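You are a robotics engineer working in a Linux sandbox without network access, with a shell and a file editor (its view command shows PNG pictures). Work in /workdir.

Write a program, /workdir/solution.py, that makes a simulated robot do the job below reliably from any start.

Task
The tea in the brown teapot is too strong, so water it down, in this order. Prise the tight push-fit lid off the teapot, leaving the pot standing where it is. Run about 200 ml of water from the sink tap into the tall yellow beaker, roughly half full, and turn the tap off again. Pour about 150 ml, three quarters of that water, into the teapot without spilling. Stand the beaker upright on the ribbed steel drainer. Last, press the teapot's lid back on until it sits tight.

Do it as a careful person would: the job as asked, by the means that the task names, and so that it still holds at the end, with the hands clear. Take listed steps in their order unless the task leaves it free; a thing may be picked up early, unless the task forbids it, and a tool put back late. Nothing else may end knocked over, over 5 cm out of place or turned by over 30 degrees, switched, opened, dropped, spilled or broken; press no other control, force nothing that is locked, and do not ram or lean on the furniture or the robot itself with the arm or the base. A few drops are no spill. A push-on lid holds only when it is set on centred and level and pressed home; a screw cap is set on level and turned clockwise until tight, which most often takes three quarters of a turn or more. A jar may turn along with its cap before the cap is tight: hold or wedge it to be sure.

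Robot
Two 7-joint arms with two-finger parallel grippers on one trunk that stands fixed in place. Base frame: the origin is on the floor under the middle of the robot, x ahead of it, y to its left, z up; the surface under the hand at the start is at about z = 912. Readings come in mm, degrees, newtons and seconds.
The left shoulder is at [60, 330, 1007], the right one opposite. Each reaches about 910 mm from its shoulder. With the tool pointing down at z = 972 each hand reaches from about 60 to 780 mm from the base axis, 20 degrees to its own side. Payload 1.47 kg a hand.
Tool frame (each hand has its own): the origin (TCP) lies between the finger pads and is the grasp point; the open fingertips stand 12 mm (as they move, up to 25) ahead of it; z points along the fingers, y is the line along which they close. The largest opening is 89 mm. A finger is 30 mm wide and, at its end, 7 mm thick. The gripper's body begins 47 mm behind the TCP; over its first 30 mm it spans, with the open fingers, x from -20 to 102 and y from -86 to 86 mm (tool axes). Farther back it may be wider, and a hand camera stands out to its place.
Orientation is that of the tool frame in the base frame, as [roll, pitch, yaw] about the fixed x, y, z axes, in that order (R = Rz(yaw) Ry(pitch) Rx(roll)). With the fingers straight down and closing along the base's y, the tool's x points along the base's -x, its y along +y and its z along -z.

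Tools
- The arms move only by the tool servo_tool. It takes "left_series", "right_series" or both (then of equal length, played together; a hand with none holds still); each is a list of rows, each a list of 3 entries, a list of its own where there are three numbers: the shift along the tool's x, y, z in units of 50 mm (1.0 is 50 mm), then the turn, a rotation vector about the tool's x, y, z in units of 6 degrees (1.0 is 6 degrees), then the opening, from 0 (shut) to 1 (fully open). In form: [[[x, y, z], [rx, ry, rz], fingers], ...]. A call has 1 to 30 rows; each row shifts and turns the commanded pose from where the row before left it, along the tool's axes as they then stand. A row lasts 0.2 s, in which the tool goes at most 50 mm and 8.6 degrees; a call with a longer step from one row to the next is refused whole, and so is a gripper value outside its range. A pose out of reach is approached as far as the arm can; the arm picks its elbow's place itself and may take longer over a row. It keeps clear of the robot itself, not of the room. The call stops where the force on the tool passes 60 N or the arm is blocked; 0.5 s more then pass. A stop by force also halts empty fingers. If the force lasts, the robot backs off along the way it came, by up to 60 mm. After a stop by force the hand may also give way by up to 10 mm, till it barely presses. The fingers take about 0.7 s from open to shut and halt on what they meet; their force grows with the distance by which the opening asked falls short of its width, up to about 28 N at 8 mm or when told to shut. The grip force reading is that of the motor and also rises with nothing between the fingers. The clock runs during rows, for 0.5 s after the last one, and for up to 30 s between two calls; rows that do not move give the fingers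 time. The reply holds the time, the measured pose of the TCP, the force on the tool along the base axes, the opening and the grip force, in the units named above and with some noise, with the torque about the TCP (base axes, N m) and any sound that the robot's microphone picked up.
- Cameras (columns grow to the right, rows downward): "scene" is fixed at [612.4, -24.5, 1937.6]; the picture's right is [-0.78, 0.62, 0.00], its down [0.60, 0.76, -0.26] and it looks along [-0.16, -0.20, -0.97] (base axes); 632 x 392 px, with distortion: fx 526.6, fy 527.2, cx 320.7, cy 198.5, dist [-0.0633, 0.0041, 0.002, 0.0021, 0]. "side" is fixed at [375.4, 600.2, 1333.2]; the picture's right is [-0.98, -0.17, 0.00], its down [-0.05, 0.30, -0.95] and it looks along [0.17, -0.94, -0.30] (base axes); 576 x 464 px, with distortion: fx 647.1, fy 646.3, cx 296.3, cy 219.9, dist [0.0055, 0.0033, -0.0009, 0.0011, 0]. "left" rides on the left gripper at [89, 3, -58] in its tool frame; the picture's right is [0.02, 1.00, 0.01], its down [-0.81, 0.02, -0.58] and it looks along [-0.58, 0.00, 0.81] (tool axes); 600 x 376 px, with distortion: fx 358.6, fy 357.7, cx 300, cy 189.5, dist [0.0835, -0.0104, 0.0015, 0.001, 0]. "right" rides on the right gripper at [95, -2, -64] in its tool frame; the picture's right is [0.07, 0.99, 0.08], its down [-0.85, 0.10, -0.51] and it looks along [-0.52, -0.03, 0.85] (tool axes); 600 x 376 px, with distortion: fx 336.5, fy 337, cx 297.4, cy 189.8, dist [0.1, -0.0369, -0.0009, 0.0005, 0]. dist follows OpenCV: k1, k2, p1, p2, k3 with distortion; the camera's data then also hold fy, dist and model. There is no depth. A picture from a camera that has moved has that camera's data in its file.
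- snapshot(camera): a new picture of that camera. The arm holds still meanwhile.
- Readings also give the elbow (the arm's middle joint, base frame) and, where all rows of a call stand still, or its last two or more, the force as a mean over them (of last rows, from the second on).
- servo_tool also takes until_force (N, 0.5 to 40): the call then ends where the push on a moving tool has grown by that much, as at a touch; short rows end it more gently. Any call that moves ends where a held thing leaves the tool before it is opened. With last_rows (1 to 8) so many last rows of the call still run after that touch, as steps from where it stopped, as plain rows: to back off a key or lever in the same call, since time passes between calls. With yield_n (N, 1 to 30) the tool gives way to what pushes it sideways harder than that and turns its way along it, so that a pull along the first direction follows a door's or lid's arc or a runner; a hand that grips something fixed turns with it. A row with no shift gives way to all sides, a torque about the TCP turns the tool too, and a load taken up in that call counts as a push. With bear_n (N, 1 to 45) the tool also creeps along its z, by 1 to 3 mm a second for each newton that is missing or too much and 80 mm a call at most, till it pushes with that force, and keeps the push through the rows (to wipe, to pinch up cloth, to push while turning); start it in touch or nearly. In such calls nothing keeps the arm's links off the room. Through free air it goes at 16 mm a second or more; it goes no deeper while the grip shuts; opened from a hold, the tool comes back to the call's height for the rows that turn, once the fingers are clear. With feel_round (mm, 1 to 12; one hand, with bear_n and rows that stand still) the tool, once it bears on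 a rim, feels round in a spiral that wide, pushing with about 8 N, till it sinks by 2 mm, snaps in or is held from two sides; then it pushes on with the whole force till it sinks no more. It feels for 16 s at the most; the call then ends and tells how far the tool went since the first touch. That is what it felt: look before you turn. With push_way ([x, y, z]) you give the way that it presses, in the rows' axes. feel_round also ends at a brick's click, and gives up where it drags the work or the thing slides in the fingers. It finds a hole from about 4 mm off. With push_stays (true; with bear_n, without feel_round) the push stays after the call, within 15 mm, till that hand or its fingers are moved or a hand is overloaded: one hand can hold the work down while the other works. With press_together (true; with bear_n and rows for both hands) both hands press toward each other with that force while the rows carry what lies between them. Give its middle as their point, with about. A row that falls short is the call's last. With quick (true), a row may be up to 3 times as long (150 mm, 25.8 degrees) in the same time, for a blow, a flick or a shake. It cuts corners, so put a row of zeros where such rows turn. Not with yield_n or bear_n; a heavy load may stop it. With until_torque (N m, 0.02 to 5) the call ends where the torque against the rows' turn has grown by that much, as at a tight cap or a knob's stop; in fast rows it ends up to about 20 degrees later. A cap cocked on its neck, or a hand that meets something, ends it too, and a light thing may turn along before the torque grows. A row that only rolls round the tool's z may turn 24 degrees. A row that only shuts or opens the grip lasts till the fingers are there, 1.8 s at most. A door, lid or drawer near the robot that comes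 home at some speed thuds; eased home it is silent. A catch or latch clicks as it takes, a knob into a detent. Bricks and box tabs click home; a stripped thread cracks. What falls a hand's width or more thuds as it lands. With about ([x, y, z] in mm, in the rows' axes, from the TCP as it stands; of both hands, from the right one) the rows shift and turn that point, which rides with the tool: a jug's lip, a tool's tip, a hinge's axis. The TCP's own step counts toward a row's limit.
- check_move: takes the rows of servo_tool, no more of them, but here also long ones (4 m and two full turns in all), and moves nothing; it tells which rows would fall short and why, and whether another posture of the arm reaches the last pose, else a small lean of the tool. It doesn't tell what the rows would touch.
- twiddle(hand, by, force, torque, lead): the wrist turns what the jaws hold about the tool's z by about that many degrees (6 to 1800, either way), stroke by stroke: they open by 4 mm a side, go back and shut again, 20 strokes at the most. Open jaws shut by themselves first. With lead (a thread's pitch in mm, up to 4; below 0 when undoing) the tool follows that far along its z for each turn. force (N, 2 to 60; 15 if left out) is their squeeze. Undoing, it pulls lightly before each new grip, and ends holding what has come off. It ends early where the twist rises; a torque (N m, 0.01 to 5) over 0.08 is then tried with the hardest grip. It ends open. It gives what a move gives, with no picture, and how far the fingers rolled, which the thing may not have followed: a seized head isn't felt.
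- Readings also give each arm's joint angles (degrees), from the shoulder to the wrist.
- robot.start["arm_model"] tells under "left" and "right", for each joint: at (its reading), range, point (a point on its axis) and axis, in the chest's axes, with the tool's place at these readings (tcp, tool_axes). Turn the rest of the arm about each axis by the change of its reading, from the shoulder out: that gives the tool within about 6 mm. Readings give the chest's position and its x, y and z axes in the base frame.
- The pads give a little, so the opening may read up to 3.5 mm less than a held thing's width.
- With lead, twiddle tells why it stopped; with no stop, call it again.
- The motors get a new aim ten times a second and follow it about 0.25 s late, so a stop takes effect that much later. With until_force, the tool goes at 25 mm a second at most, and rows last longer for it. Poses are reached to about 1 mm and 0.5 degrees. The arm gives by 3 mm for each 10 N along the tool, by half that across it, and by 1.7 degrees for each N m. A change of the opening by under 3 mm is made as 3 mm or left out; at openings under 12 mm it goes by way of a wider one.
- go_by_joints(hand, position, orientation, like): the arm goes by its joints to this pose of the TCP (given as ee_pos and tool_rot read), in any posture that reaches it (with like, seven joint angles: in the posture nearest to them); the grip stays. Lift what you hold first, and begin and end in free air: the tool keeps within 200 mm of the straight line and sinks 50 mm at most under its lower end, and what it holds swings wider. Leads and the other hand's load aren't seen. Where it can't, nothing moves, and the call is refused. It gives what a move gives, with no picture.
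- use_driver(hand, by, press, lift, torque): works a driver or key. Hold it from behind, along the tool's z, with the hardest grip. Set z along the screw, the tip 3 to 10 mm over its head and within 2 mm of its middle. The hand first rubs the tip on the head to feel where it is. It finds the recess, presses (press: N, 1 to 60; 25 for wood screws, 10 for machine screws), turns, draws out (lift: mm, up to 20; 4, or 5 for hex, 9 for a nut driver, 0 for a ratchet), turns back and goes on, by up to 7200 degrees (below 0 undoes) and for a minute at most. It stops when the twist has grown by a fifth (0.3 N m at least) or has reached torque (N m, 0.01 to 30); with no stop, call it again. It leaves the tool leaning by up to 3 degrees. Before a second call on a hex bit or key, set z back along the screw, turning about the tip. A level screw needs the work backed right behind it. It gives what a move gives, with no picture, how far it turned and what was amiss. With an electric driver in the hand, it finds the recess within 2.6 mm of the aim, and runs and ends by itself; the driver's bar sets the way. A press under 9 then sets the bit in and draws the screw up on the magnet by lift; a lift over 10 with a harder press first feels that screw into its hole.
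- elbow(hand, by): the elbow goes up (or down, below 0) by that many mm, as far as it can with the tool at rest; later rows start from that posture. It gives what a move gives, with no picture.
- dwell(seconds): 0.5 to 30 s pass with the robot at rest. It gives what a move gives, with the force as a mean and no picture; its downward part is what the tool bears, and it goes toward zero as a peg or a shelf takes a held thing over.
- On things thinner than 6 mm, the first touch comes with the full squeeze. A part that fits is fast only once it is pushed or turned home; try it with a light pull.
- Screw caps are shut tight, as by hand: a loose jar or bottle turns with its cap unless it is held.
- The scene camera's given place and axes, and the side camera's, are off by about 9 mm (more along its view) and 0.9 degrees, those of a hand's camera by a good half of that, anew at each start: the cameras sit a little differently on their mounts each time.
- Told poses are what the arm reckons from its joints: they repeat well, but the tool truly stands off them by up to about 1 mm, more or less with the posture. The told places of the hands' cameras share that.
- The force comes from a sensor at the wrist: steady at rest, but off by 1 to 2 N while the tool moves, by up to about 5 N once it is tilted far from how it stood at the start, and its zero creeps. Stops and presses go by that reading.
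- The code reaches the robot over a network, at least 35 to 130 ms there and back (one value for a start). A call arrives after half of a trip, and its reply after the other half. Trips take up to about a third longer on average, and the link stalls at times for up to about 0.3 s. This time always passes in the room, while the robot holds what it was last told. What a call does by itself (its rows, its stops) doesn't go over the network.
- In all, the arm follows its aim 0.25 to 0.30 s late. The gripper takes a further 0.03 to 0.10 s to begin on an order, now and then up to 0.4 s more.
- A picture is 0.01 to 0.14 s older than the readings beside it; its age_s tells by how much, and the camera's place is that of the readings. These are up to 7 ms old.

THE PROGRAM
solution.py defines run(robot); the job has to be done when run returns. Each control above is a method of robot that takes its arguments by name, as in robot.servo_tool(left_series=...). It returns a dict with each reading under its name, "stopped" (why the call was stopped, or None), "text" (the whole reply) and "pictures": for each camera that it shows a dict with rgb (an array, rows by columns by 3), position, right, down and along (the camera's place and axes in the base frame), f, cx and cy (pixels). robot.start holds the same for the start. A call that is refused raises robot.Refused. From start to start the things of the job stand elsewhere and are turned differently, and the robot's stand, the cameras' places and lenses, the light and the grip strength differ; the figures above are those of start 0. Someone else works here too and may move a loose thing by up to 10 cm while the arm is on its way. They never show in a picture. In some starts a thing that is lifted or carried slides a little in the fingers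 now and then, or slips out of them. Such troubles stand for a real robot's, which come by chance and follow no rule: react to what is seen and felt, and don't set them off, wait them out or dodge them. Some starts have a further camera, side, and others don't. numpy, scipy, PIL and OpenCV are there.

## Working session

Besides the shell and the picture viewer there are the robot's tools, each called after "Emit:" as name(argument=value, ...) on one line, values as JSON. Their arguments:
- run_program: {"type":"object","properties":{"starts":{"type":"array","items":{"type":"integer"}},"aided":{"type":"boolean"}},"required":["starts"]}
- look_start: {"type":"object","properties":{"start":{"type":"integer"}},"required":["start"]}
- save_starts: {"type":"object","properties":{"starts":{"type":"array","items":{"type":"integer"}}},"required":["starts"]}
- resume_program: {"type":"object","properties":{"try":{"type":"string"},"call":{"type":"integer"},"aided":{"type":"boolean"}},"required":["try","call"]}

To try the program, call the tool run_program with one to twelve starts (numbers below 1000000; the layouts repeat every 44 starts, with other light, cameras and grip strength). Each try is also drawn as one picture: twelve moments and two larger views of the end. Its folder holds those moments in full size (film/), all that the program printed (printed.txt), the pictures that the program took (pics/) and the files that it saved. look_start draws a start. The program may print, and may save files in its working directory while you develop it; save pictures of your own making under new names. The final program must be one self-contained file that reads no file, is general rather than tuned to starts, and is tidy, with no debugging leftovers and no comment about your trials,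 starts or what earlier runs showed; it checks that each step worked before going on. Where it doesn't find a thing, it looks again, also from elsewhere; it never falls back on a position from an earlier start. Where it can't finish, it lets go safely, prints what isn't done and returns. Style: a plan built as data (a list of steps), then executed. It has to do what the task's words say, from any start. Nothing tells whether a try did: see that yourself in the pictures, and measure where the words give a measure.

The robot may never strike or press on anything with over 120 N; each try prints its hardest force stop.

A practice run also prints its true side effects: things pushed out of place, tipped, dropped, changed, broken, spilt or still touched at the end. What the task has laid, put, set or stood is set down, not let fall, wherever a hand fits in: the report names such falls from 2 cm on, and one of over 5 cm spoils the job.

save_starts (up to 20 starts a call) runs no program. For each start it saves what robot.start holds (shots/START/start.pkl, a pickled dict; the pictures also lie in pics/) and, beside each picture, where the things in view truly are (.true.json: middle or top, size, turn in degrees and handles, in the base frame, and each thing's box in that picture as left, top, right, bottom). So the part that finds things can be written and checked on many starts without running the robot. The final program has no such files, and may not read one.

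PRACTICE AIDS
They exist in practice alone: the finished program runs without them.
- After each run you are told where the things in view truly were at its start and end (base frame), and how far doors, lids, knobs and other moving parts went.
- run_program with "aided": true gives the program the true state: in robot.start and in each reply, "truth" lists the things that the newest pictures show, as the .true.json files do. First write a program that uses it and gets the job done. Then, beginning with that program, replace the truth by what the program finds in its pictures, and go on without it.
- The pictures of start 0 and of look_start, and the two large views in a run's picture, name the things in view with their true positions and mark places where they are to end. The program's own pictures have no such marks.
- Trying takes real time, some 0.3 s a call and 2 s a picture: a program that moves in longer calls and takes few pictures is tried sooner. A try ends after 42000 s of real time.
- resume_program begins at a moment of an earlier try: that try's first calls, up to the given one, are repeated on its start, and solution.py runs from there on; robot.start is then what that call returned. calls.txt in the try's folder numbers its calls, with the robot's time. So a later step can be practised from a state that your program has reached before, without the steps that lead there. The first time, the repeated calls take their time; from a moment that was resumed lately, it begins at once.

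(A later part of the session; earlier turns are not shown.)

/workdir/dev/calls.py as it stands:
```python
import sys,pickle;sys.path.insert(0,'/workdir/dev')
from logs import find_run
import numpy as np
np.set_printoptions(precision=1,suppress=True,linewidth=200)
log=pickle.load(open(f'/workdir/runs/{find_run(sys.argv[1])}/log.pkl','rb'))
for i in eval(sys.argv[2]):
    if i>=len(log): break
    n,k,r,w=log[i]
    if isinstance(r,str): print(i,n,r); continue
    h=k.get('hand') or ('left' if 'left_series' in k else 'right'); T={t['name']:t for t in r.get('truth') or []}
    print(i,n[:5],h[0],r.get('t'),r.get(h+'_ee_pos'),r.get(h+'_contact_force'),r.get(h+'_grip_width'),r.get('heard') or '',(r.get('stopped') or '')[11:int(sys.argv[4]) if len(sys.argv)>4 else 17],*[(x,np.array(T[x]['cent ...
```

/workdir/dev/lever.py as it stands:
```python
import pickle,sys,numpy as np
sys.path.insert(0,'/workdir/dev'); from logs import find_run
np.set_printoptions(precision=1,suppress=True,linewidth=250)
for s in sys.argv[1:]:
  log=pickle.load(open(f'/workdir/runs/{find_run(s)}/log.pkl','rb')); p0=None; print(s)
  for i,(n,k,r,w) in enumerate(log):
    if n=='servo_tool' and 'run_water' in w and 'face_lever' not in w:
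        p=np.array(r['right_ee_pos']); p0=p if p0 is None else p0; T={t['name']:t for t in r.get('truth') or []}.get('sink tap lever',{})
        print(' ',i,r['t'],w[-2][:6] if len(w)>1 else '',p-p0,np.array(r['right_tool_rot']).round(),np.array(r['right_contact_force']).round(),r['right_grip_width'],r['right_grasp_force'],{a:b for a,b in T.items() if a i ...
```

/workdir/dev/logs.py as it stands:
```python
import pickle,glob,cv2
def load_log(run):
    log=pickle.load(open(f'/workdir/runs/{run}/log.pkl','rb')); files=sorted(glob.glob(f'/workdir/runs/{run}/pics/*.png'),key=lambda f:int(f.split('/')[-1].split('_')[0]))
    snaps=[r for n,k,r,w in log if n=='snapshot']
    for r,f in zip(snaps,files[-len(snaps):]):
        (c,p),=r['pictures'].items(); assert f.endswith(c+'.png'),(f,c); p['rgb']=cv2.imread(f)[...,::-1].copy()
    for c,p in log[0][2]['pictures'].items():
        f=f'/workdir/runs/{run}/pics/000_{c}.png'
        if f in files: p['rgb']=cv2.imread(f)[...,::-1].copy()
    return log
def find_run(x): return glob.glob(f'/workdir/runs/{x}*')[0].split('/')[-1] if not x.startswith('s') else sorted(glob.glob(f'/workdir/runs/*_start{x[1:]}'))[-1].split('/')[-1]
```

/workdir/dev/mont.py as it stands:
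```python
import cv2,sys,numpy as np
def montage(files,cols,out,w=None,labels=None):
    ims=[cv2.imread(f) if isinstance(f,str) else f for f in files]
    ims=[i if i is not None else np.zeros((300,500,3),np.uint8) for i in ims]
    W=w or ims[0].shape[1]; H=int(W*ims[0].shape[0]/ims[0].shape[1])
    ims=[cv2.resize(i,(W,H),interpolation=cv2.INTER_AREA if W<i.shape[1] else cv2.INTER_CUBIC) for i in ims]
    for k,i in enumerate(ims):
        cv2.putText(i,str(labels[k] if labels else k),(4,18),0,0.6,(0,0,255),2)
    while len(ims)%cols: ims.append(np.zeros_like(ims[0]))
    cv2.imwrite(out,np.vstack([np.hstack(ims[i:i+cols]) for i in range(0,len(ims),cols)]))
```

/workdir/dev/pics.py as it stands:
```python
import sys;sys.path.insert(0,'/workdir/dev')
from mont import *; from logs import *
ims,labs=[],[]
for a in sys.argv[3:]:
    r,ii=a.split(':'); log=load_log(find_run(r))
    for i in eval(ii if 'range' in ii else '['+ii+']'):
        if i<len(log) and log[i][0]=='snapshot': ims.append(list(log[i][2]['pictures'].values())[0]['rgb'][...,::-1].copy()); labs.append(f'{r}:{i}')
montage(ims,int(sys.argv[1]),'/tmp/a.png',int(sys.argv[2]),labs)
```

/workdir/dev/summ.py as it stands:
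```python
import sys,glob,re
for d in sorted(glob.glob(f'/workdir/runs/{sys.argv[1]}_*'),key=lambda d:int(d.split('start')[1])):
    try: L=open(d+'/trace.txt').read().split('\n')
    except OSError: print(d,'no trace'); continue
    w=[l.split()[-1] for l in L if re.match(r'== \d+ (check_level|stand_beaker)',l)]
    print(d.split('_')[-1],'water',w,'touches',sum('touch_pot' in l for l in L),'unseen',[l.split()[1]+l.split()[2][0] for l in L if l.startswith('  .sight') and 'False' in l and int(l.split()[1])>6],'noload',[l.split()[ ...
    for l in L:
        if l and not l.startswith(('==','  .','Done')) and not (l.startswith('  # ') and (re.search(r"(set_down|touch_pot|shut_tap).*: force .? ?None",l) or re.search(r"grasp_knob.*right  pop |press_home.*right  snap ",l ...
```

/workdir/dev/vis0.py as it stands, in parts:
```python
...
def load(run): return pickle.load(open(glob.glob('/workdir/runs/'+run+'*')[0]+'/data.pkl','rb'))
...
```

Emit:
run_program(starts=[19,25,42,20,26,24,4,31], aided=true)

```text
start 19: the program ran to its end; ended at 276 s after 164 calls; force stops 0; side effects: none; picture: runs/033_start19/film.png
truly, at the start (base frame, mm): teapot middle [568.0, -136.0, 969.0], turned -79.0 degrees; yellow beaker middle [406.0, -132.0, 970.0], turned -73.0 degrees; teapot lid middle [569.0, -138.0, 1044.0], turned -79.0 degrees; sink tap spout middle [728.0, 92.0, 1161.0], turned to -52.0 degrees (shut 0.0, open 60.0)
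truly, at the end (base frame, mm): teapot middle [569.0, -136.0, 969.0], turned -79.0 degrees; yellow beaker middle [678.0, -16.0, 970.0], turned -102.0 degrees; dinner plate middle [593.0, -350.0, 1049.0], turned -88.0 degrees; dinner plate middle [594.0, -390.0, 1039.0], turned -88.0 degrees; steel side plate middle [596.0, -429.0, 1028.0], turned -88.0 degrees; dinner plate middle [597.0, -476.0, 1048.0], turned -88.0 degrees; teapot lid middle [570.0, -138.0, 1044.0], turned -79.0 degrees
truly, parts that move: sink tap spout turns from 0 (shut) to 60 (open) degrees: -52 at the start, -52 to -52 on the way, -52 at the end; sink tap lever turns from 0 (shut) to 40 (open) degrees: 0 at the start, 0 to 5.2 on the way, -0 at the end

start 25: the program ran to its end; ended at 260 s after 156 calls; force stops 0; side effects: none; picture: runs/033_start25/film.png
truly, at the start (base frame, mm): teapot middle [611.0, -236.0, 960.0], turned 179.0 degrees; yellow beaker middle [596.0, -67.0, 962.0], turned -139.0 degrees; teapot lid middle [609.0, -235.0, 1035.0], turned 179.0 degrees; dinner plate middle [594.0, -419.0, 1040.0], turned -93.0 degrees; dinner plate middle [592.0, -458.0, 1030.0], turned -93.0 degrees
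truly, at the end (base frame, mm): teapot middle [609.0, -235.0, 960.0], turned 179.0 degrees; yellow beaker middle [685.0, -94.0, 962.0], turned -138.0 degrees; dinner plate middle [594.0, -419.0, 1040.0], turned -93.0 degrees; dinner plate middle [592.0, -458.0, 1030.0], turned -93.0 degrees; teapot lid middle [607.0, -235.0, 1035.0], turned 179.0 degrees; steel side plate middle [590.0, -498.0, 1019.0], turned -93.0 degrees; dinner plate middle [588.0, -544.0, 1039.0], turned -93.0 degrees
truly, parts that move: sink tap spout turns from 0 (shut) to 60 (open) degrees: -52 at the start, -52 to -52 on the way, -52 at the end; sink tap lever turns from 0 (shut) to 40 (open) degrees: 0 at the start, 0 to 5.2 on the way, -0 at the end

start 42: the program ran to its end; ended at 283 s after 161 calls; force stops 0; side effects: none; picture: runs/033_start42/film.png
truly, at the start (base frame, mm): teapot middle [674.0, -155.0, 966.0], turned 5.0 degrees; yellow beaker middle [804.0, 24.0, 969.0], turned -100.0 degrees; teapot lid middle [677.0, -155.0, 1041.0], turned 5.0 degrees; dinner plate middle [695.0, -353.0, 1046.0], turned -85.0 degrees
truly, at the end (base frame, mm): teapot middle [674.0, -156.0, 966.0], turned 6.0 degrees; yellow beaker middle [759.0, -15.0, 967.0], turned -138.0 degrees; dinner plate middle [695.0, -353.0, 1046.0], turned -85.0 degrees; dinner plate middle [698.0, -392.0, 1035.0], turned -85.0 degrees; steel side plate middle [702.0, -432.0, 1025.0], turned -85.0 degrees; dinner plate middle [706.0, -478.0, 1045.0], turned -85.0 degrees; teapot lid middle [676.0, -155.0, 1041.0], turned -24.0 degrees
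truly, parts that move: sink tap spout turns from 0 (shut) to 60 (open) degrees: -52 at the start, -52 to -52 on the way, -52 at the end; sink tap lever turns from 0 (shut) to 40 (open) degrees: 0 at the start, 0 to 4.7 on the way, 0 at the end

start 20: the program ran to its end; ended at 121 s after 85 calls; force stops 0; side effects: yellow cup tipped; picture: runs/033_start20/film.png
truly, at the start (base frame, mm): teapot middle [735.0, -213.0, 974.0], turned 172.0 degrees; yellow beaker middle [466.0, -81.0, 974.0], turned 146.0 degrees; sink drainer top [584.0, -252.0, 912.0], turned -96.0 degrees; dinner plate middle [569.0, -442.0, 1053.0], turned -96.0 degrees; dinner plate middle [564.0, -482.0, 1043.0], turned -96.0 degrees
truly, at the end (base frame, mm): teapot middle [735.0, -213.0, 974.0], turned 172.0 degrees; yellow beaker middle [422.0, -215.0, 944.0], turned 161.0 degrees; sink drainer top [584.0, -252.0, 912.0], turned -96.0 degrees; dinner plate middle [569.0, -442.0, 1053.0], turned -96.0 degrees; dinner plate middle [564.0, -482.0, 1043.0], turned -96.0 degrees; steel side plate middle [560.0, -521.0, 1032.0], turned -96.0 degrees; dinner plate middle [555.0, -567.0, 1052.0], turned -96.0 degrees; teapot lid middle [517.0, -270.0, 929.0], turned 139.0 degrees; steel side plate middle [552.0, -600.0, 1016.0], turned -96.0 degrees
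truly, parts that move: sink tap spout turns from 0 (shut) to 60 (open) degrees: -52 at the start, -52 to -52 on the way, -52 at the end; sink tap lever turns from 0 (shut) to 40 (open) degrees: 0 at the start, 0 to 0 on the way, 0 at the end

start 26: the program ran to its end; ended at 326 s after 198 calls; force stops 0; side effects: none; picture: runs/033_start26/film.png
truly, at the start (base frame, mm): teapot middle [403.0, -151.0, 977.0], turned 102.0 degrees; yellow beaker middle [578.0, -220.0, 978.0], turned 106.0 degrees; sink drainer top [558.0, -226.0, 916.0], turned -91.0 degrees; teapot lid middle [402.0, -148.0, 1052.0], turned 102.0 degrees; sink tap spout middle [720.0, 16.0, 1169.0], turned to -52.0 degrees (shut 0.0, open 60.0); dinner plate middle [559.0, -417.0, 1057.0], turned -91.0 degrees; dinner plate middle [559.0, -457.0, 1046.0], turned -91.0 degrees; washing up liquid bottle middle [780.0, 98.0, 1042.0], turned -37.0 degrees; sink tap lever middle [763.0, -102.0, 990.0], turned to 0.0 degrees (shut 0.0, open 40.0); steel side plate middle [558.0, -497.0, 1036.0], turned -91.0 degrees; dinner plate middle [557.0, -543.0, 1056.0], turned -91.0 degrees
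truly, at the end (base frame, mm): teapot middle [403.0, -151.0, 977.0], turned 102.0 degrees; yellow beaker middle [639.0, -255.0, 978.0], turned 141.0 degrees; sink drainer top [558.0, -226.0, 916.0], turned -91.0 degrees; dinner plate middle [559.0, -417.0, 1057.0], turned -91.0 degrees; teapot lid middle [402.0, -148.0, 1052.0], turned 104.0 degrees; dinner plate middle [559.0, -457.0, 1046.0], turned -91.0 degrees; steel side plate middle [558.0, -497.0, 1036.0], turned -91.0 degrees; dinner plate middle [557.0, -543.0, 1056.0], turned -91.0 degrees
truly, parts that move: sink tap spout turns from 0 (shut) to 60 (open) degrees: -52 at the start, -52 to -52 on the way, -52 at the end; sink tap lever turns from 0 (shut) to 40 (open) degrees: 0 at the start, 0 to 5.6 on the way, -0 at the end

start 24: the program ran to its end; ended at 252 s after 171 calls; force stops 0; side effects: none; picture: runs/033_start24/film.png
truly, at the start (base frame, mm): teapot middle [517.0, -207.0, 970.0], turned -1.0 degrees; yellow beaker middle [398.0, -63.0, 972.0], turned -63.0 degrees; teapot lid middle [519.0, -207.0, 1045.0], turned -1.0 degrees; dinner plate middle [573.0, -407.0, 1050.0], turned -91.0 degrees; dinner plate middle [573.0, -446.0, 1040.0], turned -91.0 degrees; sink tap spout middle [733.0, 27.0, 1162.0], turned to -52.0 degrees (shut 0.0, open 60.0); steel side plate middle [572.0, -486.0, 1029.0], turned -91.0 degrees
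truly, at the end (base frame, mm): teapot middle [518.0, -207.0, 970.0], turned -1.0 degrees; yellow beaker middle [431.0, -70.0, 972.0], turned -16.0 degrees; dinner plate middle [573.0, -407.0, 1050.0], turned -91.0 degrees; teapot lid middle [520.0, -207.0, 1045.0], turned -1.0 degrees; dinner plate middle [573.0, -446.0, 1040.0], turned -91.0 degrees; steel side plate middle [572.0, -486.0, 1029.0], turned -91.0 degrees; dinner plate middle [571.0, -533.0, 1049.0], turned -91.0 degrees; red dish cloth middle [605.0, 594.0, 1020.0], its own corners [[520.0, 674.0, 1025.0], [543.0, 505.0, 1011.0], [675.0, 511.0, 1002.0], [654.0, 694.0, 1009.0]], 100% lying open
truly, parts that move: sink tap spout turns from 0 (shut) to 60 (open) degrees: -52 at the start, -52 to -52 on the way, -52 at the end; sink tap lever turns from 0 (shut) to 40 (open) degrees: 0 at the start, 0 to 7.9 on the way, 0.2 at the end

start 4: the program ran to its end; ended at 241 s after 150 calls; force stops 0; side effects: none; picture: runs/033_start4/film.png
truly, at the start (base frame, mm): teapot middle [577.0, -98.0, 970.0], turned 13.0 degrees; yellow beaker middle [455.0, 54.0, 971.0], turned 79.0 degrees; teapot lid middle [579.0, -97.0, 1045.0], turned 13.0 degrees; sink tap spout middle [777.0, 144.0, 1162.0], turned to -52.0 degrees (shut 0.0, open 60.0)
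truly, at the end (base frame, mm): teapot middle [573.0, -89.0, 970.0], turned 12.0 degrees; yellow beaker middle [477.0, 18.0, 971.0], turned 90.0 degrees; dinner plate middle [653.0, -301.0, 1050.0], turned -87.0 degrees; dinner plate middle [655.0, -341.0, 1040.0], turned -86.0 degrees; dinner plate middle [661.0, -427.0, 1049.0], turned -86.0 degrees; steel side plate middle [658.0, -381.0, 1029.0], turned -86.0 degrees; teapot lid middle [575.0, -89.0, 1045.0], turned 42.0 degrees; steel side plate middle [663.0, -460.0, 1013.0], turned -86.0 degrees
truly, parts that move: sink tap spout turns from 0 (shut) to 60 (open) degrees: -52 at the start, -52 to -52 on the way, -52 at the end; sink tap lever turns from 0 (shut) to 40 (open) degrees: 0 at the start, 0 to 6.7 on the way, -0 at the end

start 31: the program ran to its end; ended at 241 s after 148 calls; force stops 0; side effects: none; picture: runs/033_start31/film.png
truly, at the start (base frame, mm): teapot middle [635.0, -232.0, 978.0], turned -2.0 degrees; yellow beaker middle [525.0, -65.0, 979.0], turned -131.0 degrees; teapot lid middle [638.0, -232.0, 1053.0], turned -2.0 degrees; sink tap spout middle [789.0, 2.0, 1170.0], turned to -52.0 degrees (shut 0.0, open 60.0); dinner plate middle [625.0, -430.0, 1058.0], turned -92.0 degrees
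truly, at the end (base frame, mm): teapot middle [636.0, -231.0, 978.0], turned -2.0 degrees; yellow beaker middle [486.0, -101.0, 979.0], turned -132.0 degrees; dinner plate middle [625.0, -430.0, 1058.0], turned -92.0 degrees; dinner plate middle [624.0, -470.0, 1047.0], turned -92.0 degrees; teapot lid middle [639.0, -231.0, 1053.0], turned 31.0 degrees; steel side plate middle [623.0, -510.0, 1037.0], turned -92.0 degrees; dinner plate middle [621.0, -556.0, 1057.0], turned -92.0 degrees
truly, parts that move: sink tap spout turns from 0 (shut) to 60 (open) degrees: -52 at the start, -52 to -52 on the way, -52 at the end; sink tap lever turns from 0 (shut) to 40 (open) degrees: 0 at the start, 0 to 6.1 on the way, 0.1 at the end
```

```bash
cd /workdir; python dev/summ.py 033; cut -c1-170 runs/033_start20/trace.txt | sed -n 10,70p
```

```text
start4 water ['207', '63'] touches 1 unseen [] noload [] nogauge 2
        #posture 54 [ 11.9   2.8  -6.   61.5  61.9  70.3 -43.2] [6.5, 2.6, -0.2, 61.7, 61.7, 70.1, -43.5]
        # 145 ['touch_pot'] servo_tool right stopped in row 9 (right hand): force l snap [-0.3, -0.1, -2.4]
start19 water ['206', '46'] touches 1 unseen [] noload [] nogauge 2
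        #drift 5 left [ 17.5 -24.3  20.7 135.3  73.2 -19.6 -58.7] [ 27.6 -22.8  13.  133.4  78.1 -23.2 -65.9]
        #posture 18 [  39.8   15.3  -12.7   71.4  120.6  -21.  -101.6] [35.2, 15.3, -6.7, 71.0, 118.5, -22.5, -101.1]
        #posture 21 [ 52.5  30.8 -59.6  51.   28.  109.8 -13.6] [50.2, 29.0, -53.6, 51.4, 24.3, 108.7, -11.8]
        # 95 ['push_lever_home'] servo_tool right stopped in row 26 (right hand): force  None [-1.8, 1.0, 1.1]
start20 water [] touches 0 unseen ['25t', '40b', '43b', '45b', '47b', '49b', '54b', '56b', '58b', '60b', '62b', '64b', '66b', '68b', '70b', '72b', '74b', '76b', '78b', '80b', '82b', '84b'] noload [] nogauge 0
      run 200 ml of water into the beaker and turn the tap off: the beaker is not where it was
      run 200 ml of water into the beaker and turn the tap off: the beaker was not found standing on the drainer
      run 200 ml of water into the beaker and turn the tap off: the beaker was not found standing on the drainer
      run 200 ml of water into the beaker and turn the tap off: the beaker was not found standing on the drainer
      run 200 ml of water into the beaker and turn the tap off: the beaker was not found standing on the drainer
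      Not done: run 200 ml of water into the beaker and turn the tap off; pour three quarters of the water into the teapot; stand the beaker on the drainer; press the lid back 
start24 water ['202', '47'] touches 1 unseen [] noload [] nogauge 0
      prise the lid off the teapot: the lid slid in the fingers
        #posture 105 [  9.1 -52.5 -32.5 115.2 -75.3  20.7  44.3] [-74.1, -24.9, -1.8, 93.9, -107.2, -40.1, 115.1]
        #posture 108 [  -9.   -62.6  -44.9  127.7 -140.3  -52.9  102.8] [-27.7, -48.7, -44.4, 131.4, -121.3, -66.9, 84.5]
        #posture 109 [ -17.6  -55.3  -48.1  133.3 -128.8  -64.5   88.1] [-26.2, -48.6, -46.7, 134.7, -122.2, -71.5, 81.2]
        #posture 110 [  -7.5  -62.   -51.8  135.2 -136.3  -62.    91.6] [-15.9, -53.9, -51.9, 136.9, -128.3, -69.0, 82.5]
        #posture 111 [   2.6  -68.6  -55.6  137.  -143.8  -59.6   95.2] [-10.3, -52.8, -57.2, 139.9, -129.6, -71.6, 77.9]
start25 water ['205', '56'] touches 1 unseen [] noload [] nogauge 2
        #drift 14 right [ 140.4  -20.3 -107.1   76.   147.5  -63.7 -157.7] [ 136.2  -26.   -94.9   77.6  136.9  -66.8 -151.1]
        #posture 18 [106.5 -14.7 -79.7  84.9  66.4  -1.1 -74.3] [106.3, -12.9, -81.1, 84.0, 72.0, 0.5, -77.8]
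        #posture 20 [ 76.4  -3.2 -64.4  92.5  -3.9  64.9   2.5] [70.7, -2.9, -58.9, 92.8, -3.6, 64.6, 2.4]
        #posture 40 [-49.1 -42.6  84.5 133.2  11.4 -15.   34.4] [-49.2, -42.1, 86.2, 132.6, 19.1, -14.7, 27.3]
        # 93 ['push_lever_home'] servo_tool right stopped in row 25 (right hand): force  None [-3.8, 0.3, -0.3]
        # 151 ['touch_pot'] servo_tool right stopped in row 7 (right hand): force l snap [0.7, -0.2, -0.5]
start26 water ['202', '46'] touches 1 unseen [] noload [] nogauge 2
        #posture 2 [-28.6 -64.   16.  138.6  71.1  62.8 -60.2] [93.6, -54.0, -21.0, 117.1, 119.2, -58.5, -138.7]
        #posture 9 [ 71.1   5.9 -12.6 117.8  58.4 -37.4 -43.6] [63.1, 5.8, -4.1, 117.5, 58.9, -37.8, -44.6]
      run 200 ml of water into the beaker and turn the tap off: the beaker is not where it was
        #drift 148 left [ 19.   44.4  38.   61.5  30.9  26.2 -62.3] [-112.4  -53.4  116.    58.2  110.7   60.6  -75.5]
        # 168 ['grasp_knob'] servo_tool right stopped in row 5 (right hand): the held thing left the tool; the commanded pose is now the measured one None [-0.2, 0.3, 0.4]
      press the lid back on: the lid slipped out of the fingers
start31 water ['202', '59'] touches 1 unseen [] noload [] nogauge 1
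      prise the lid off the teapot: the lid slid in the fingers
      prise the lid off the teapot: the lid slid in the fingers
      prise the lid off the teapot: the lid slid in the fingers
start42 water ['205', '48'] touches 1 unseen [] noload [] nogauge 2
        #drift 90 right [ 32.2  62.4 -46.4  38.1  77.5  50.1 -50.7] [ 21.4  72.  -41.5  15.4  69.5  52.7 -39.5]
        #drift 96 right [-134.8  118.   -58.5   -3.    53.   148.2  111.3] [ 36.   43.3 -42.9  55.2  67.   52.8 -53.4]
        #posture 106 [ 70.6 -38.9 -54.7 111.4  39.6 100.8 -89.1] [63.1, -32.7, -52.5, 110.7, 44.3, 105.4, -93.6]
== 4 look_closer 10.2 water 0
  .sight 8 beaker left True [463.5 -79.9 919.2] stand 0 (array([-2.5,  1.1,  7.7]), 0)
  .sight 13 beaker right True [464.5 -80.3 917.2] stand 0 (array([-1.5,  0.7,  5.7]), 0)
== 13 prise_lid_off 27.3 water 0
  .sight 15 teapot right True [ 735.4 -211.4  916.2] stand 1 (array([2.7, 1.3, 3.2]), 2)
  .reach 17 right [10. 36.]
  .sight 18 teapot right True [ 735.1 -210.9  916.1] stand 1 (array([2.3, 1.7, 3.1]), 2)
  .sight 20 teapot right True [ 734.9 -210.9  915.9] stand 1 (array([2.2, 1.7, 2.9]), 2)
  # 23 ['grasp_knob'] servo_tool right  pop [-0.1, -0.4, -0.4]
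  .sight 25 teapot right False [ 734.9 -210.9  915.9] stand None (array([2.2, 1.7, 2.9]), 2)
== 25 lay_lid_down 44.3 water 0
  .reach 26 right [ 521. -272.  916.  -23.]
  .load 27 lid 1 True [-28.8  -0.4  38.5] 139.5 lean 4.5 (array([ 4.1, -1.1, -2.3]), 2)
  .load 29 lid 1 True [-29.5  -0.5  40.4] 139.6 lean 0.3 (array([ 4.7, -1. , -3.4]), 6)
  # 30 ['set_down'] servo_tool right stopped in row 16 (right hand): force  None [-0.5, 0.1, -0.3]
  .sight 33 lid right True [ 518.9 -268.8  916. ] stand 2 (array([1.9, 1.2, 4. ]), 0)
== 33 pick_beaker_up 55.7 water 0
  .sight 36 beaker left True [465.3 -80.2 916.1] stand 0 (array([-0.7,  0.8,  4.6]), 0)
  .reach 37 left [-90.  15.]
  .sight 38 beaker left True [465.8 -80.1 915.3] stand 0 (array([-0.2,  0.9,  3.8]), 0)
  .sight 40 beaker left False [465.8 -80.1 915.3] stand None (array([20.8, 92.9, -2.2]), 27)
run 200 ml of water into the beaker and turn the tap off: the beaker is not where it was
== 40 pick_beaker_up 64.9 water 0
  .sight 43 beaker left False [465.8 -80.1 915.3] stand None (array([ 43.8, 134.9,  33.8]), 88)
  .sight 45 beaker left False [465.8 -80.1 915.3] stand None (array([ 43.8, 134.9,  33.8]), 88)
  .sight 47 beaker left False [ 413.  -200.1  915.3] stand None (array([-9. , 14.9, 33.8]), 88)
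  .sight 49 beaker left False [ 406.  -214.1  915.3] stand None (array([-16. ,   0.9,  33.8]), 88)
  .sight 54 beaker left False [ 434.  -200.1  915.3] stand None (array([12. , 14.9, 33.8]), 88)
run 200 ml of water into the beaker and turn the tap off: the beaker was not found standing on the drainer
== 54 pick_beaker_up 81.7 water 0
  .sight 56 beaker left False [465.8 -80.1 915.3] stand None (array([ 43.8, 134.9,  33.8]), 88)
  .sight 58 beaker left False [465.8 -80.1 915.3] stand None (array([ 43.8, 134.9,  33.8]), 88)
  .sight 60 beaker left False [ 427.  -200.1  915.3] stand None (array([ 5. , 14.9, 33.8]), 88)
  .sight 62 beaker left False [ 427.  -214.1  915.3] stand None (array([ 5. ,  0.9, 33.8]), 88)
  .sight 64 beaker left False [ 434.  -200.1  915.3] stand None (array([12. , 14.9, 33.8]), 88)
run 200 ml of water into the beaker and turn the tap off: the beaker was not found standing on the drainer
== 64 pick_beaker_up 94.8 water 0
  .sight 66 beaker left False [465.8 -80.1 915.3] stand None (array([ 43.8, 134.9,  33.8]), 88)
  .sight 68 beaker left False [465.8 -80.1 915.3] stand None (array([ 43.8, 134.9,  33.8]), 88)
  .sight 70 beaker left False [ 427.  -200.1  915.3] stand None (array([ 5. , 14.9, 33.8]), 88)
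  .sight 72 beaker left False [ 420.  -221.1  915.3] stand None (array([-2. , -6.1, 33.8]), 88)
  .sight 74 beaker left False [ 434.  -200.1  915.3] stand None (array([12. , 14.9, 33.8]), 88)
run 200 ml of water into the beaker and turn the tap off: the beaker was not found standing on the drainer
== 74 pick_beaker_up 106.1 water 0
  .sight 76 beaker left False [465.8 -80.1 915.3] stand None (array([ 43.8, 134.9,  33.8]), 88)
  .sight 78 beaker left False [465.8 -80.1 915.3] stand None (array([ 43.8, 134.9,  33.8]), 88)
  .sight 80 beaker left False [ 427.  -207.1  915.3] stand None (array([ 5. ,  7.9, 33.8]), 88)
  .sight 82 beaker left False [ 420.  -221.1  915.3] stand None (array([-2. , -6.1, 33.8]), 88)
  .sight 84 beaker left False [ 427.  -207.1  915.3] stand None (array([ 5. ,  7.9, 33.8]), 88)
run 200 ml of water into the beaker and turn the tap off: the beaker was not found standing on the drainer
Not done: run 200 ml of water into the beaker and turn the tap off; pour three quarters of the water into the teapot; stand the beaker on the drainer; press the lid back 
```

```bash
cd /workdir && python dev/calls.py s20 "range(34,44)" "yellow beaker"; python dev/pics.py 3 520 s20:36,38,40; echo; grep -n -B6 -A8 "beaker is not where" runs/033_start26/trace.txt | cut -c1-140
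```

```text
34 servo r 57.9 [379.6, -338.6, 1316.8] [0.0, 0.0, -0.2] 47.7   ('yellow beaker', [466, -81, 974], 0)
35 servo l 60.8 [395.3, -29.2, 1146.3] [-0.6, 0.7, 0.2] 88.8   ('yellow beaker', [466, -81, 974], 0)
36 snaps r None None None None   ('yellow beaker', [466, -81, 974], 0)
37 servo l 63.5 [465.3, -13.1, 1123.2] [-0.3, 0.7, 0.1] 88.8   ('yellow beaker', [466, -81, 974], 0)
38 snaps r None None None None   ('yellow beaker', [466, -81, 974], 0)
39 servo l 64.9 [465.2, -12.7, 1010.6] [-0.4, 0.5, 0.2] 88.8   ('yellow beaker', [446, -172, 980], 27)
40 snaps r None None None None   ('yellow beaker', [445, -173, 980], 27)
41 servo l 67.1 [465.9, -12.5, 1160.8] [-0.1, 0.6, -0.1] 88.8   ('yellow beaker', [425, -215, 945], 87)
42 servo l 69.8 [359.5, -54.3, 1120.2] [-1.0, 0.7, 0.9] 88.8   ('yellow beaker', [422, -215, 944], 88)
43 snaps r None None None None   ('yellow beaker', [422, -215, 944], 88)

26-  # 33 ['set_down'] servo_tool right stopped in row 14 (right hand): force  None [-0.2, 0.0, 0.6]
27-  .sight 36 lid right True [578.5 -83.9 915.1] stand 3 (array([ 2.5, -0.9, -0.9]), 0)
28-== 36 pick_beaker_up 60.0 water 0
29-  .sight 39 beaker left True [ 579.  -220.3  915.2] stand 0 (array([ 1. , -0.3, -0.3]), 0)
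30-  .reach 43 left [-75.  21.]
31-  .sight 44 beaker left True [ 502.5 -243.2  915.2] stand 4 (array([ 1.5, -1.2, -0.3]), 0)
32:run 200 ml of water into the beaker and turn the tap off: the beaker is not where it was
33-== 44 pick_beaker_up 74.2 water 0
34-  .sight 46 beaker left True [ 502.2 -242.8  915.3] stand 4 (array([ 1.2, -0.8, -0.2]), 0)
35-  .sight 53 beaker right True [ 502.1 -242.8  915.4] stand 4 (array([ 1.1, -0.8, -0.1]), 0)
36-  .reach 54 right [-9.  0.]
37-  .sight 55 beaker right True [ 501.8 -242.7  915.9] stand 4 (array([ 0.8, -0.7,  0.4]), 0)
38-  .sight 57 beaker right True [ 501.7 -242.6  915.9] stand 4 (array([ 0.7, -0.6,  0.4]), 0)
39-  .reach 61 right [ 570. -248.  915.    9.]
40-  .load 62 beaker 1 True [ -0.3   0.7 107. ] 179.7 lean 0.3 (array([ 1.7, -0.4,  2.8]), 0)
```

View /tmp/a.png

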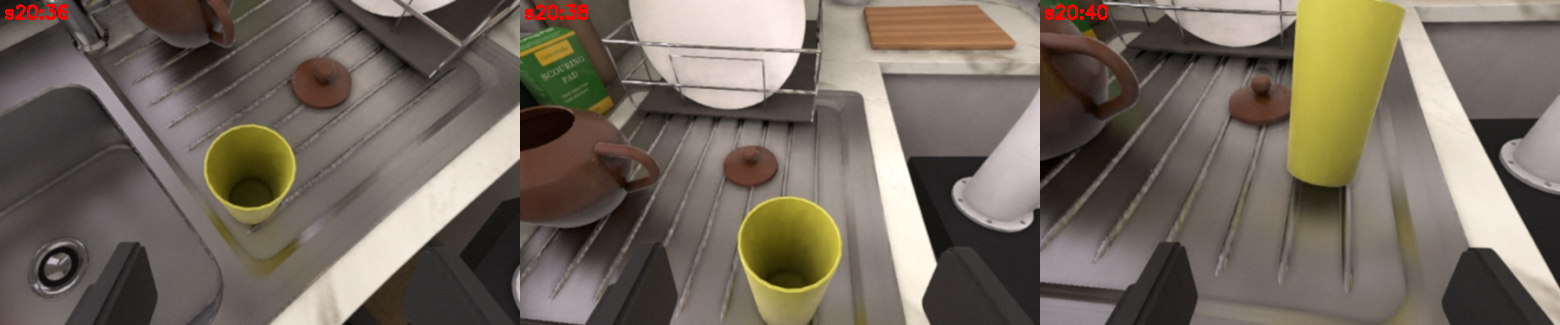

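```bash
cd /workdir && cat dev/events.py | head -30; for n in 028 030 032 033; do python dev/events.py $n | cut -c1-200; done; python dev/calls.py s26 "range(164,174)" "teapot lid"
```

```text
import sys,glob,pickle,numpy as np
from scipy.spatial.transform import Rotation as R
for d in sorted(glob.glob(f'/workdir/runs/{sys.argv[1]}_*'),key=lambda d:int(d.split('start')[1])):
    try: log=pickle.load(open(d+'/log.pkl','rb'))
    except OSError: continue
    out=[]; last={}; inh={}
    for i,(n,k,r,w) in enumerate(log):
        if isinstance(r,str) or n=='snapshot': continue
        T={t['name']:t for t in r.get('truth') or []}
        for nm in('teapot','teapot lid','yellow beaker'):
            if nm not in T: continue
            c=np.array(T[nm]['centre']); held=None; W=25 if 'lid' in nm else 70
            for h in('left','right'):
                if nm!='teapot' and abs(r[h+'_grip_width']-W)<8 and np.linalg.norm(c-r[h+'_ee_pos'])<70: held=h
            if held:
                l=R.from_euler('xyz',r[held+'_tool_rot'],degrees=True).inv().apply(c-r[held+'_ee_pos'])
                if nm in inh and np.linalg.norm(l-inh[nm])>2.5: out.append(f'{i}:{w[-1]}:{nm.split()[-1]} slid{(l-inh[nm]).round().astype(int).tolist()}t{T[nm].get("tilt")}w{r[held+"_grip_width"]:.0f}')
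                inh[nm]=l; last.pop(nm,None)
            else:
                if nm in last and np.linalg.norm(c-last[nm])>2.9 and not('lid' in nm and c[2]>1000): out.append(f'{i}:{w[-1]}:{nm.split()[-1]} moved{(c-last[nm]).astype(int).tolist()}')
                last[nm]=c; inh.pop(nm,None)
    print(d.split('_')[-1],*out)
start3
start4 24:grasp_knob:teapot moved[0, 5, 0] 123:set_down:beaker slid[5, 1, 0]t1w66 151:press_lid_on:teapot moved[-4, 8, 0]
start6
start7
start8
start9 41:pick_beaker_up:beaker moved[84, -19, 1] 97:reach:beaker moved[-4, 17, 1] 98:reach:beaker moved[0, 7, 0] 99:reach:beaker moved[-2, -10, -1] 100:reach:beaker moved[-12, -2, 1] 101:reach:beaker
start10 101:pour:beaker slid[4, 1, 0]t1w67
start11 23:grasp_knob:teapot moved[1, -3, 0]
start12
start13
start36 66:pick_beaker_up:beaker slid[6, 0, -2]t1w66 124:pour:beaker slid[1, -2, 0]t1w66
start39 48:hold_under_tap:beaker slid[7, 0, -2]t1w66
start8
start9
start11
start14
start15
start16 39:pick_beaker_up:beaker moved[20, -50, 0]
start18 127:reach:lid slid[-2, 0, 1]t2w24
start19
start20 39:pick_beaker_up:beaker moved[-9, -58, 1]
start21 46:reach:beaker slid[9, 0, -2]t3w66
start22
start36 23:grasp_knob:teapot moved[0, -3, 0] 107:reach:beaker slid[3, 0, 2]t2w66 117:pour:beaker slid[2, 2, 1]t76w66
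start16
start19
start20 39:pick_beaker_up:beaker moved[6, -60, 1] 104:reach:beaker slid[2, -1, 3]t2w66
start21 47:hold_under_tap:beaker slid[7, 0, -2]t2w66
start23 23:grasp_knob:lid slid[0, -1, 10]t0w24 96:reach:beaker slid[3, 0, 1]t2w66
start24
start25
start26 26:grasp_knob:lid slid[0, 0, 7]t0w25
start27
start28 45:pick_beaker_up:beaker moved[2, -55, 0] 122:reach:beaker slid[6, 1, -3]t2w66
start29
start30 42:pick_beaker_up:beaker moved[55, -31, 0] 44:look_at:beaker moved[6, -4, 0]
start4 148:press_lid_on:teapot moved[-3, 5, 0]
start19
start20 39:pick_beaker_up:beaker moved[-20, -91, 6] 41:look_at:beaker moved[-21, -43, -35] 42:reach:beaker moved[-3, 0, -1]
start24
start25
start26 43:reach:beaker moved[-77, -22, 0] 75:pick_beaker_up:beaker moved[0, -4, 0] 133:pour:beaker slid[3, -1, 1]t47w66 146:pour:beaker slid[5, 1, -1]t0w66
start31
start42
164 servo r 280.4 [577.4, -82.9, 991.7] [-0.1, 0.2, 0.1] 48.4   ('teapot lid', [576, -83, 933], 0)
165 snaps r None None None None   ('teapot lid', [576, -83, 933], 0)
166 servo r 282.5 [578.2, -83.3, 957.6] [-0.2, -0.3, 0.1] 48.4   ('teapot lid', [576, -83, 933], 0)
167 servo r 283.9 [578.2, -83.3, 957.6] [0.2, -0.2, 0.2] 25.3   ('teapot lid', [576, -84, 933], 0)
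168 servo r 285.2 [578.0, -83.2, 1030.9] [-0.2, 0.3, 0.4] 0.0  row 5  ('teapot lid', [578, -85, 933], 0)
169 servo r 287.1 [578.1, -83.2, 1030.8] [0.0, 0.3, 0.0] 88.9   ('teapot lid', [578, -85, 933], 0)
170 servo r 289.2 [361.7, -177.1, 1169.8] [-1.1, -0.4, 0.1] 88.9   ('teapot lid', [578, -85, 933], 0)
171 snaps r None None None None   ('teapot lid', [578, -85, 933], 0)
172 servo r 292.1 [526.5, -116.3, 1060.4] [-1.2, -0.4, -0.3] 88.9   ('teapot lid', [578, -85, 933], 0)
173 snaps r None None None None   ('teapot lid', [578, -85, 933], 0)
```

```bash
cd /workdir && sed -n 14,40p runs/033_start31/trace.txt | cut -c1-140; python dev/lever.py s19 | cut -c1-130 | tail -16; python dev/lever.py s24 | cut -c1-130 | tail -8
cat > dev/postures.py <<'EOF'
import glob,pickle,numpy as np
np.set_printoptions(precision=0,suppress=True,linewidth=200)
rows=[]
for d in sorted(glob.glob('/workdir/runs/0[2-9]*/log.pkl')):
    for i,(n,k,r,w) in enumerate(pickle.load(open(d,'rb'))):
        if n=='go_by_joints':
            like=np.array(k['like']); e=999 if isinstance(r,str) else np.abs(r[k['hand']+'_joint angles']-like).max(); rows.append((e,*like))
            if e>15: print(d.split('/')[-2],i,k['hand'],w[-1],like,r[:60] if e==999 else np.array(r[k['hand']+'_joint angles']))
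R=np.array(rows); print(len(R))
for lo,hi in((-100,-60),(-60,-50),(-50,-40),(-40,-30),(-30,100)):
    m=(R[:,2]>=lo)&(R[:,2]<hi); print(lo,hi,m.sum(),(R[m,0]>15).sum())
EOF
python dev/postures.py
```

```text
  .sight 16 teapot right True [ 638.7 -232.   921.4] stand 1 (array([1.4, 0. , 4.4]), 0)
  .reach 18 right [10. 24.]
  .sight 19 teapot right True [ 638.6 -231.8  921.5] stand 1 (array([1.3, 0.2, 4.5]), 0)
  .sight 21 teapot right True [ 638.6 -231.8  921.5] stand 1 (array([1.3, 0.2, 4.5]), 0)
  # 24 ['grasp_knob'] servo_tool right  pop [-0.1, 0.3, -1.2]
  .sight 26 teapot right True [ 635.1 -232.3  921.5] stand 2 (array([-2.2, -0.2,  4.5]), 0)
== 26 lay_lid_down 45.3 water 0
  .reach 27 right [ 711. -101.  921.   19.]
  .load 28 lid 1 True [-20.2   4.6  40.9] 158.5 lean 9.3 (array([ 0.4, -0.9,  2.9]), 9)
prise the lid off the teapot: the lid slid in the fingers
== 28 prise_lid_off 47.3 water 0
== 28 lay_lid_down 47.3 water 0
  .reach 29 right [ 711. -101.  921.   19.]
  .load 30 lid 1 True [-22.8   3.8  46.3] 159.0 lean 7.4 (array([ 0.6, -1.9, -2.9]), 2)
prise the lid off the teapot: the lid slid in the fingers
== 30 prise_lid_off 48.8 water 0
== 30 lay_lid_down 48.8 water 0
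  .reach 31 right [ 711. -101.  921.   19.]
  .load 32 lid 1 True [-23.3   2.9  47.6] 159.5 lean 0.6 (array([ 0.4, -1.6, -5. ]), 7)
  .load 34 lid 1 True [-22.3   4.4  42.2] 151.2 lean 7.9 (array([ 2.4, -1.5,  1. ]), 8)
prise the lid off the teapot: the lid slid in the fingers
== 34 prise_lid_off 52.1 water 0
== 34 lay_lid_down 52.1 water 0
  .reach 36 right [ 734. -101.  921.   19.]
  .load 37 lid 1 True [-17.5   3.7  34.7] 149.4 lean 1.8 (array([ 2.6, -0.6,  9.7]), 9)
  .load 39 lid 1 True [-21.5   4.2  42.4] 147.4 lean 1.9 (array([ 3.4, -1.2,  1.1]), 10)
  # 40 ['set_down'] servo_tool right stopped in row 9 (right hand): force l None [-0.4, 0.1, -1.0]
  58 93.9  [0. 0. 0.] [-180.  -60.   56.] [0. 0. 0.] 36.0 0.1  
  59 95.5  [ 0.7 -1.1 -0.1] [-177.  -60.   54.] [ 3. -0.  1.] 11.6 28.2  
  61 98.1 follow [-4.3 -1.4 -0.6] [174. -63.  62.] [13.  4.  1.] 12.4 28.1  
  85 137.3 turn_l [-4.  -1.8  0.3] [180. -60.  58.] [-22.  -8.   1.] 11.2 28.5  
  86 138.1 turn_l [-2.8 -1.6  0.6] [-179.  -59.   57.] [-27.  -9.   2.] 11.2 28.0  
  87 138.9 turn_l [-1.  -1.5  0.5] [-178.  -59.   56.] [-30. -10.   3.] 11.2 28.1  
  88 139.7 turn_l [ 1.  -0.9  0.7] [-177.  -59.   55.] [-31. -10.   3.] 11.2 27.6  
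  89 140.6 turn_l [2.6 1.1 0.3] [-177.  -59.   55.] [-34.  -9.   2.] 11.2 27.8  
  90 142.8 shut_t [2.6 1.2 0.3] [-176.  -59.   54.] [-0.  0.  0.] 35.6 0.1  
  91 143.7 shut_t [12.7 -1.7 -0.7] [176. -61.  59.] [-1.  0.  0.] 35.6 0.0  
  92 144.7 shut_t [-21.9 -32.7  23. ] [-180.  -60.   56.] [0. 0. 0.] 35.6 0.1  
  93 146.3 shut_t [-21.6 -32.9  23.2] [-180.  -60.   56.] [0. 0. 0.] 0.0 23.0  
  94 149.6 shut_t [-45.   -2.7   7.8] [-180.  -60.   56.] [-0.  0.  1.] 0.0 22.3  
  95 155.3 shut_t [-12.3  12.5   8.4] [-178.  -59.   56.] [-2.  1.  1.] 0.0 23.2  : the force on the t
  96 156.5 shut_t [-20.5 -34.   21.1] [-180.  -60.   56.] [0. 0. 0.] 0.0 22.2  
  102 172.3 run_wa [-63.7 -98.4 106.8] [-180.  -60.   56.] [ 0.  0. -0.] 0.0 22.4  
  65 97.2  [-1.1  1.1 -0.2] [-177.  -60.   50.] [-3.  1.  1.] 11.6 28.0  
  67 99.7 follow [-9.3  1.1 -1.3] [174. -63.  58.] [-1.  3.  1.] 11.6 28.1  
  74 107.0 follow [-12.2   1.2  -1.7] [170. -64.  62.] [0. 3. 1.] 11.6 28.2  
  88 120.8 turn_l [-2.2  1.3 -0.5] [-178.  -60.   51.] [-17.  -0.   3.] 11.2 27.6  
  89 121.5 turn_l [-0.9  1.5 -0.4] [-177.  -59.   51.] [-20.  -1.   4.] 11.2 27.9  
  90 124.3 shut_t [-0.7  1.5 -0.5] [-176.  -59.   50.] [-0.  0.  1.] 35.5 0.2  
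  91 125.1 shut_t [ 6.6 -2.4  0.5] [176. -61.  55.] [-0.  0.  1.] 35.5 0.1  
  97 140.7 run_wa [-41.6 -64.6  85. ] [177. -61.  54.] [-0.  1.  1.] 35.5 0.0  
029_start36 9 left reach [-103.  -71.   50.   83.   11.   91.   51.] [-82. -38.  74.  81. -30.  97.  80.]
029_start36 15 right reach [-95. -66.  59. 114. 108. -44. -74.] [-78. -40.  65. 116.  86. -70. -68.]
030_start15 90 right reach [ 109.   56. -108.   62.   54.   78.  -38.] [108.  31. -69.  64.   8.  65. -20.]
030_start16 53 left reach [ 50.  10. -61. 107. -82. -72.  59.] it found no way there; nothing moved
030_start16 54 left reach [ 50.  10. -61. 107. -82. -72.  59.] it found no way there; nothing moved
030_start16 55 left reach [ 50.  10. -61. 107. -82. -72.  59.] it found no way there; nothing moved
030_start16 56 left reach [ 50.  10. -61. 107. -82. -72.  59.] it found no way there; nothing moved
030_start16 58 left reach [ 50.   8. -60. 108. -84. -73.  58.] it found no way there; nothing moved
030_start16 59 left reach [ 50.   8. -60. 108. -84. -73.  58.] it found no way there; nothing moved
030_start16 60 left reach [ 50.   8. -60. 108. -84. -73.  58.] it found no way there; nothing moved
030_start16 61 left reach [ 50.   8. -60. 108. -84. -73.  58.] it found no way there; nothing moved
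030_start16 63 left reach [ 50.   8. -60. 108. -84. -73.  58.] it found no way there; nothing moved
030_start16 64 left reach [ 50.   8. -60. 108. -84. -73.  58.] it found no way there; nothing moved
030_start16 65 left reach [ 50.   8. -60. 108. -84. -73.  58.] it found no way there; nothing moved
030_start16 66 left reach [ 50.   8. -60. 108. -84. -73.  58.] it found no way there; nothing moved
030_start16 68 left reach [ 50.   8. -60. 108. -84. -73.  59.] it found no way there; nothing moved
030_start16 69 left reach [ 50.   8. -60. 108. -84. -73.  59.] it found no way there; nothing moved
030_start16 70 left reach [ 50.   8. -60. 108. -84. -73.  59.] it found no way there; nothing moved
030_start16 71 left reach [ 50.   8. -60. 108. -84. -73.  59.] it found no way there; nothing moved
030_start19 48 left reach [ -12.  -19.   18.  133.  109.   30. -113.] it found no way there; nothing moved
030_start19 49 left reach [ -12.  -19.   18.  133.  109.   30. -113.] it found no way there; nothing moved
030_start19 50 left reach [ -12.  -19.   18.  133.  109.   30. -113.] it found no way there; nothing moved
030_start19 51 left reach [ -12.  -19.   18.  133.  109.   30. -113.] it found no way there; nothing moved
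030_start19 53 left reach [ -12.  -19.   18.  133.  109.   30. -113.] it found no way there; nothing moved
030_start19 54 left reach [ -12.  -19.   18.  133.  109.   30. -113.] it found no way there; nothing moved
030_start19 55 left reach [ -12.  -19.   18.  133.  109.   30. -113.] it found no way there; nothing moved
030_start19 56 left reach [ -12.  -19.   18.  133.  109.   30. -113.] it found no way there; nothing moved
030_start19 58 left reach [ -12.  -19.   18.  133.  109.   30. -113.] it found no way there; nothing moved
030_start19 59 left reach [ -12.  -19.   18.  133.  109.   30. -113.] it found no way there; nothing moved
030_start19 60 left reach [ -12.  -19.   18.  133.  109.   30. -113.] it found no way there; nothing moved
030_start19 61 left reach [ -12.  -19.   18.  133.  109.   30. -113.] it found no way there; nothing moved
030_start19 63 left reach [ -12.  -19.   18.  133.  109.   30. -113.] it found no way there; nothing moved
030_start19 64 left reach [ -12.  -19.   18.  133.  109.   30. -113.] it found no way there; nothing moved
030_start19 65 left reach [ -12.  -19.   18.  133.  109.   30. -113.] it found no way there; nothing moved
030_start19 66 left reach [ -12.  -19.   18.  133.  109.   30. -113.] it found no way there; nothing moved
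030_start19 68 left reach [ -12.  -19.   18.  133.  109.   30. -113.] it found no way there; nothing moved
030_start19 69 left reach [ -12.  -19.   18.  133.  109.   30. -113.] it found no way there; nothing moved
030_start19 70 left reach [ -12.  -19.   18.  133.  109.   30. -113.] it found no way there; nothing moved
030_start19 71 left reach [ -12.  -19.   18.  133.  109.   30. -113.] it found no way there; nothing moved
032_start26 2 left reach [-29. -64.  16. 139.  71.  63. -60.] [  94.  -54.  -21.  117.  119.  -59. -138.]
032_start28 2 left reach [-23. -68.  17. 139.  65.  61. -52.] [  92.  -49.  -17.  116.  123.  -60. -135.]
033_start24 105 right reach [  9. -52. -33. 115. -75.  21.  44.] [ -74.  -25.   -2.   94. -107.  -40.  115.]
033_start24 108 right reach [  -9.  -63.  -45.  128. -140.  -53.  103.] [ -28.  -49.  -44.  131. -121.  -67.   84.]
033_start24 111 right reach [   3.  -69.  -56.  137. -144.  -60.   95.] [ -10.  -53.  -57.  140. -130.  -72.   78.]
033_start26 2 left reach [-29. -64.  16. 139.  71.  63. -60.] [  94.  -54.  -21.  117.  119.  -58. -139.]
304
-100 -60 9 7
-60 -50 4 1
-50 -40 14 0
-40 -30 63 0
-30 100 214 37
```

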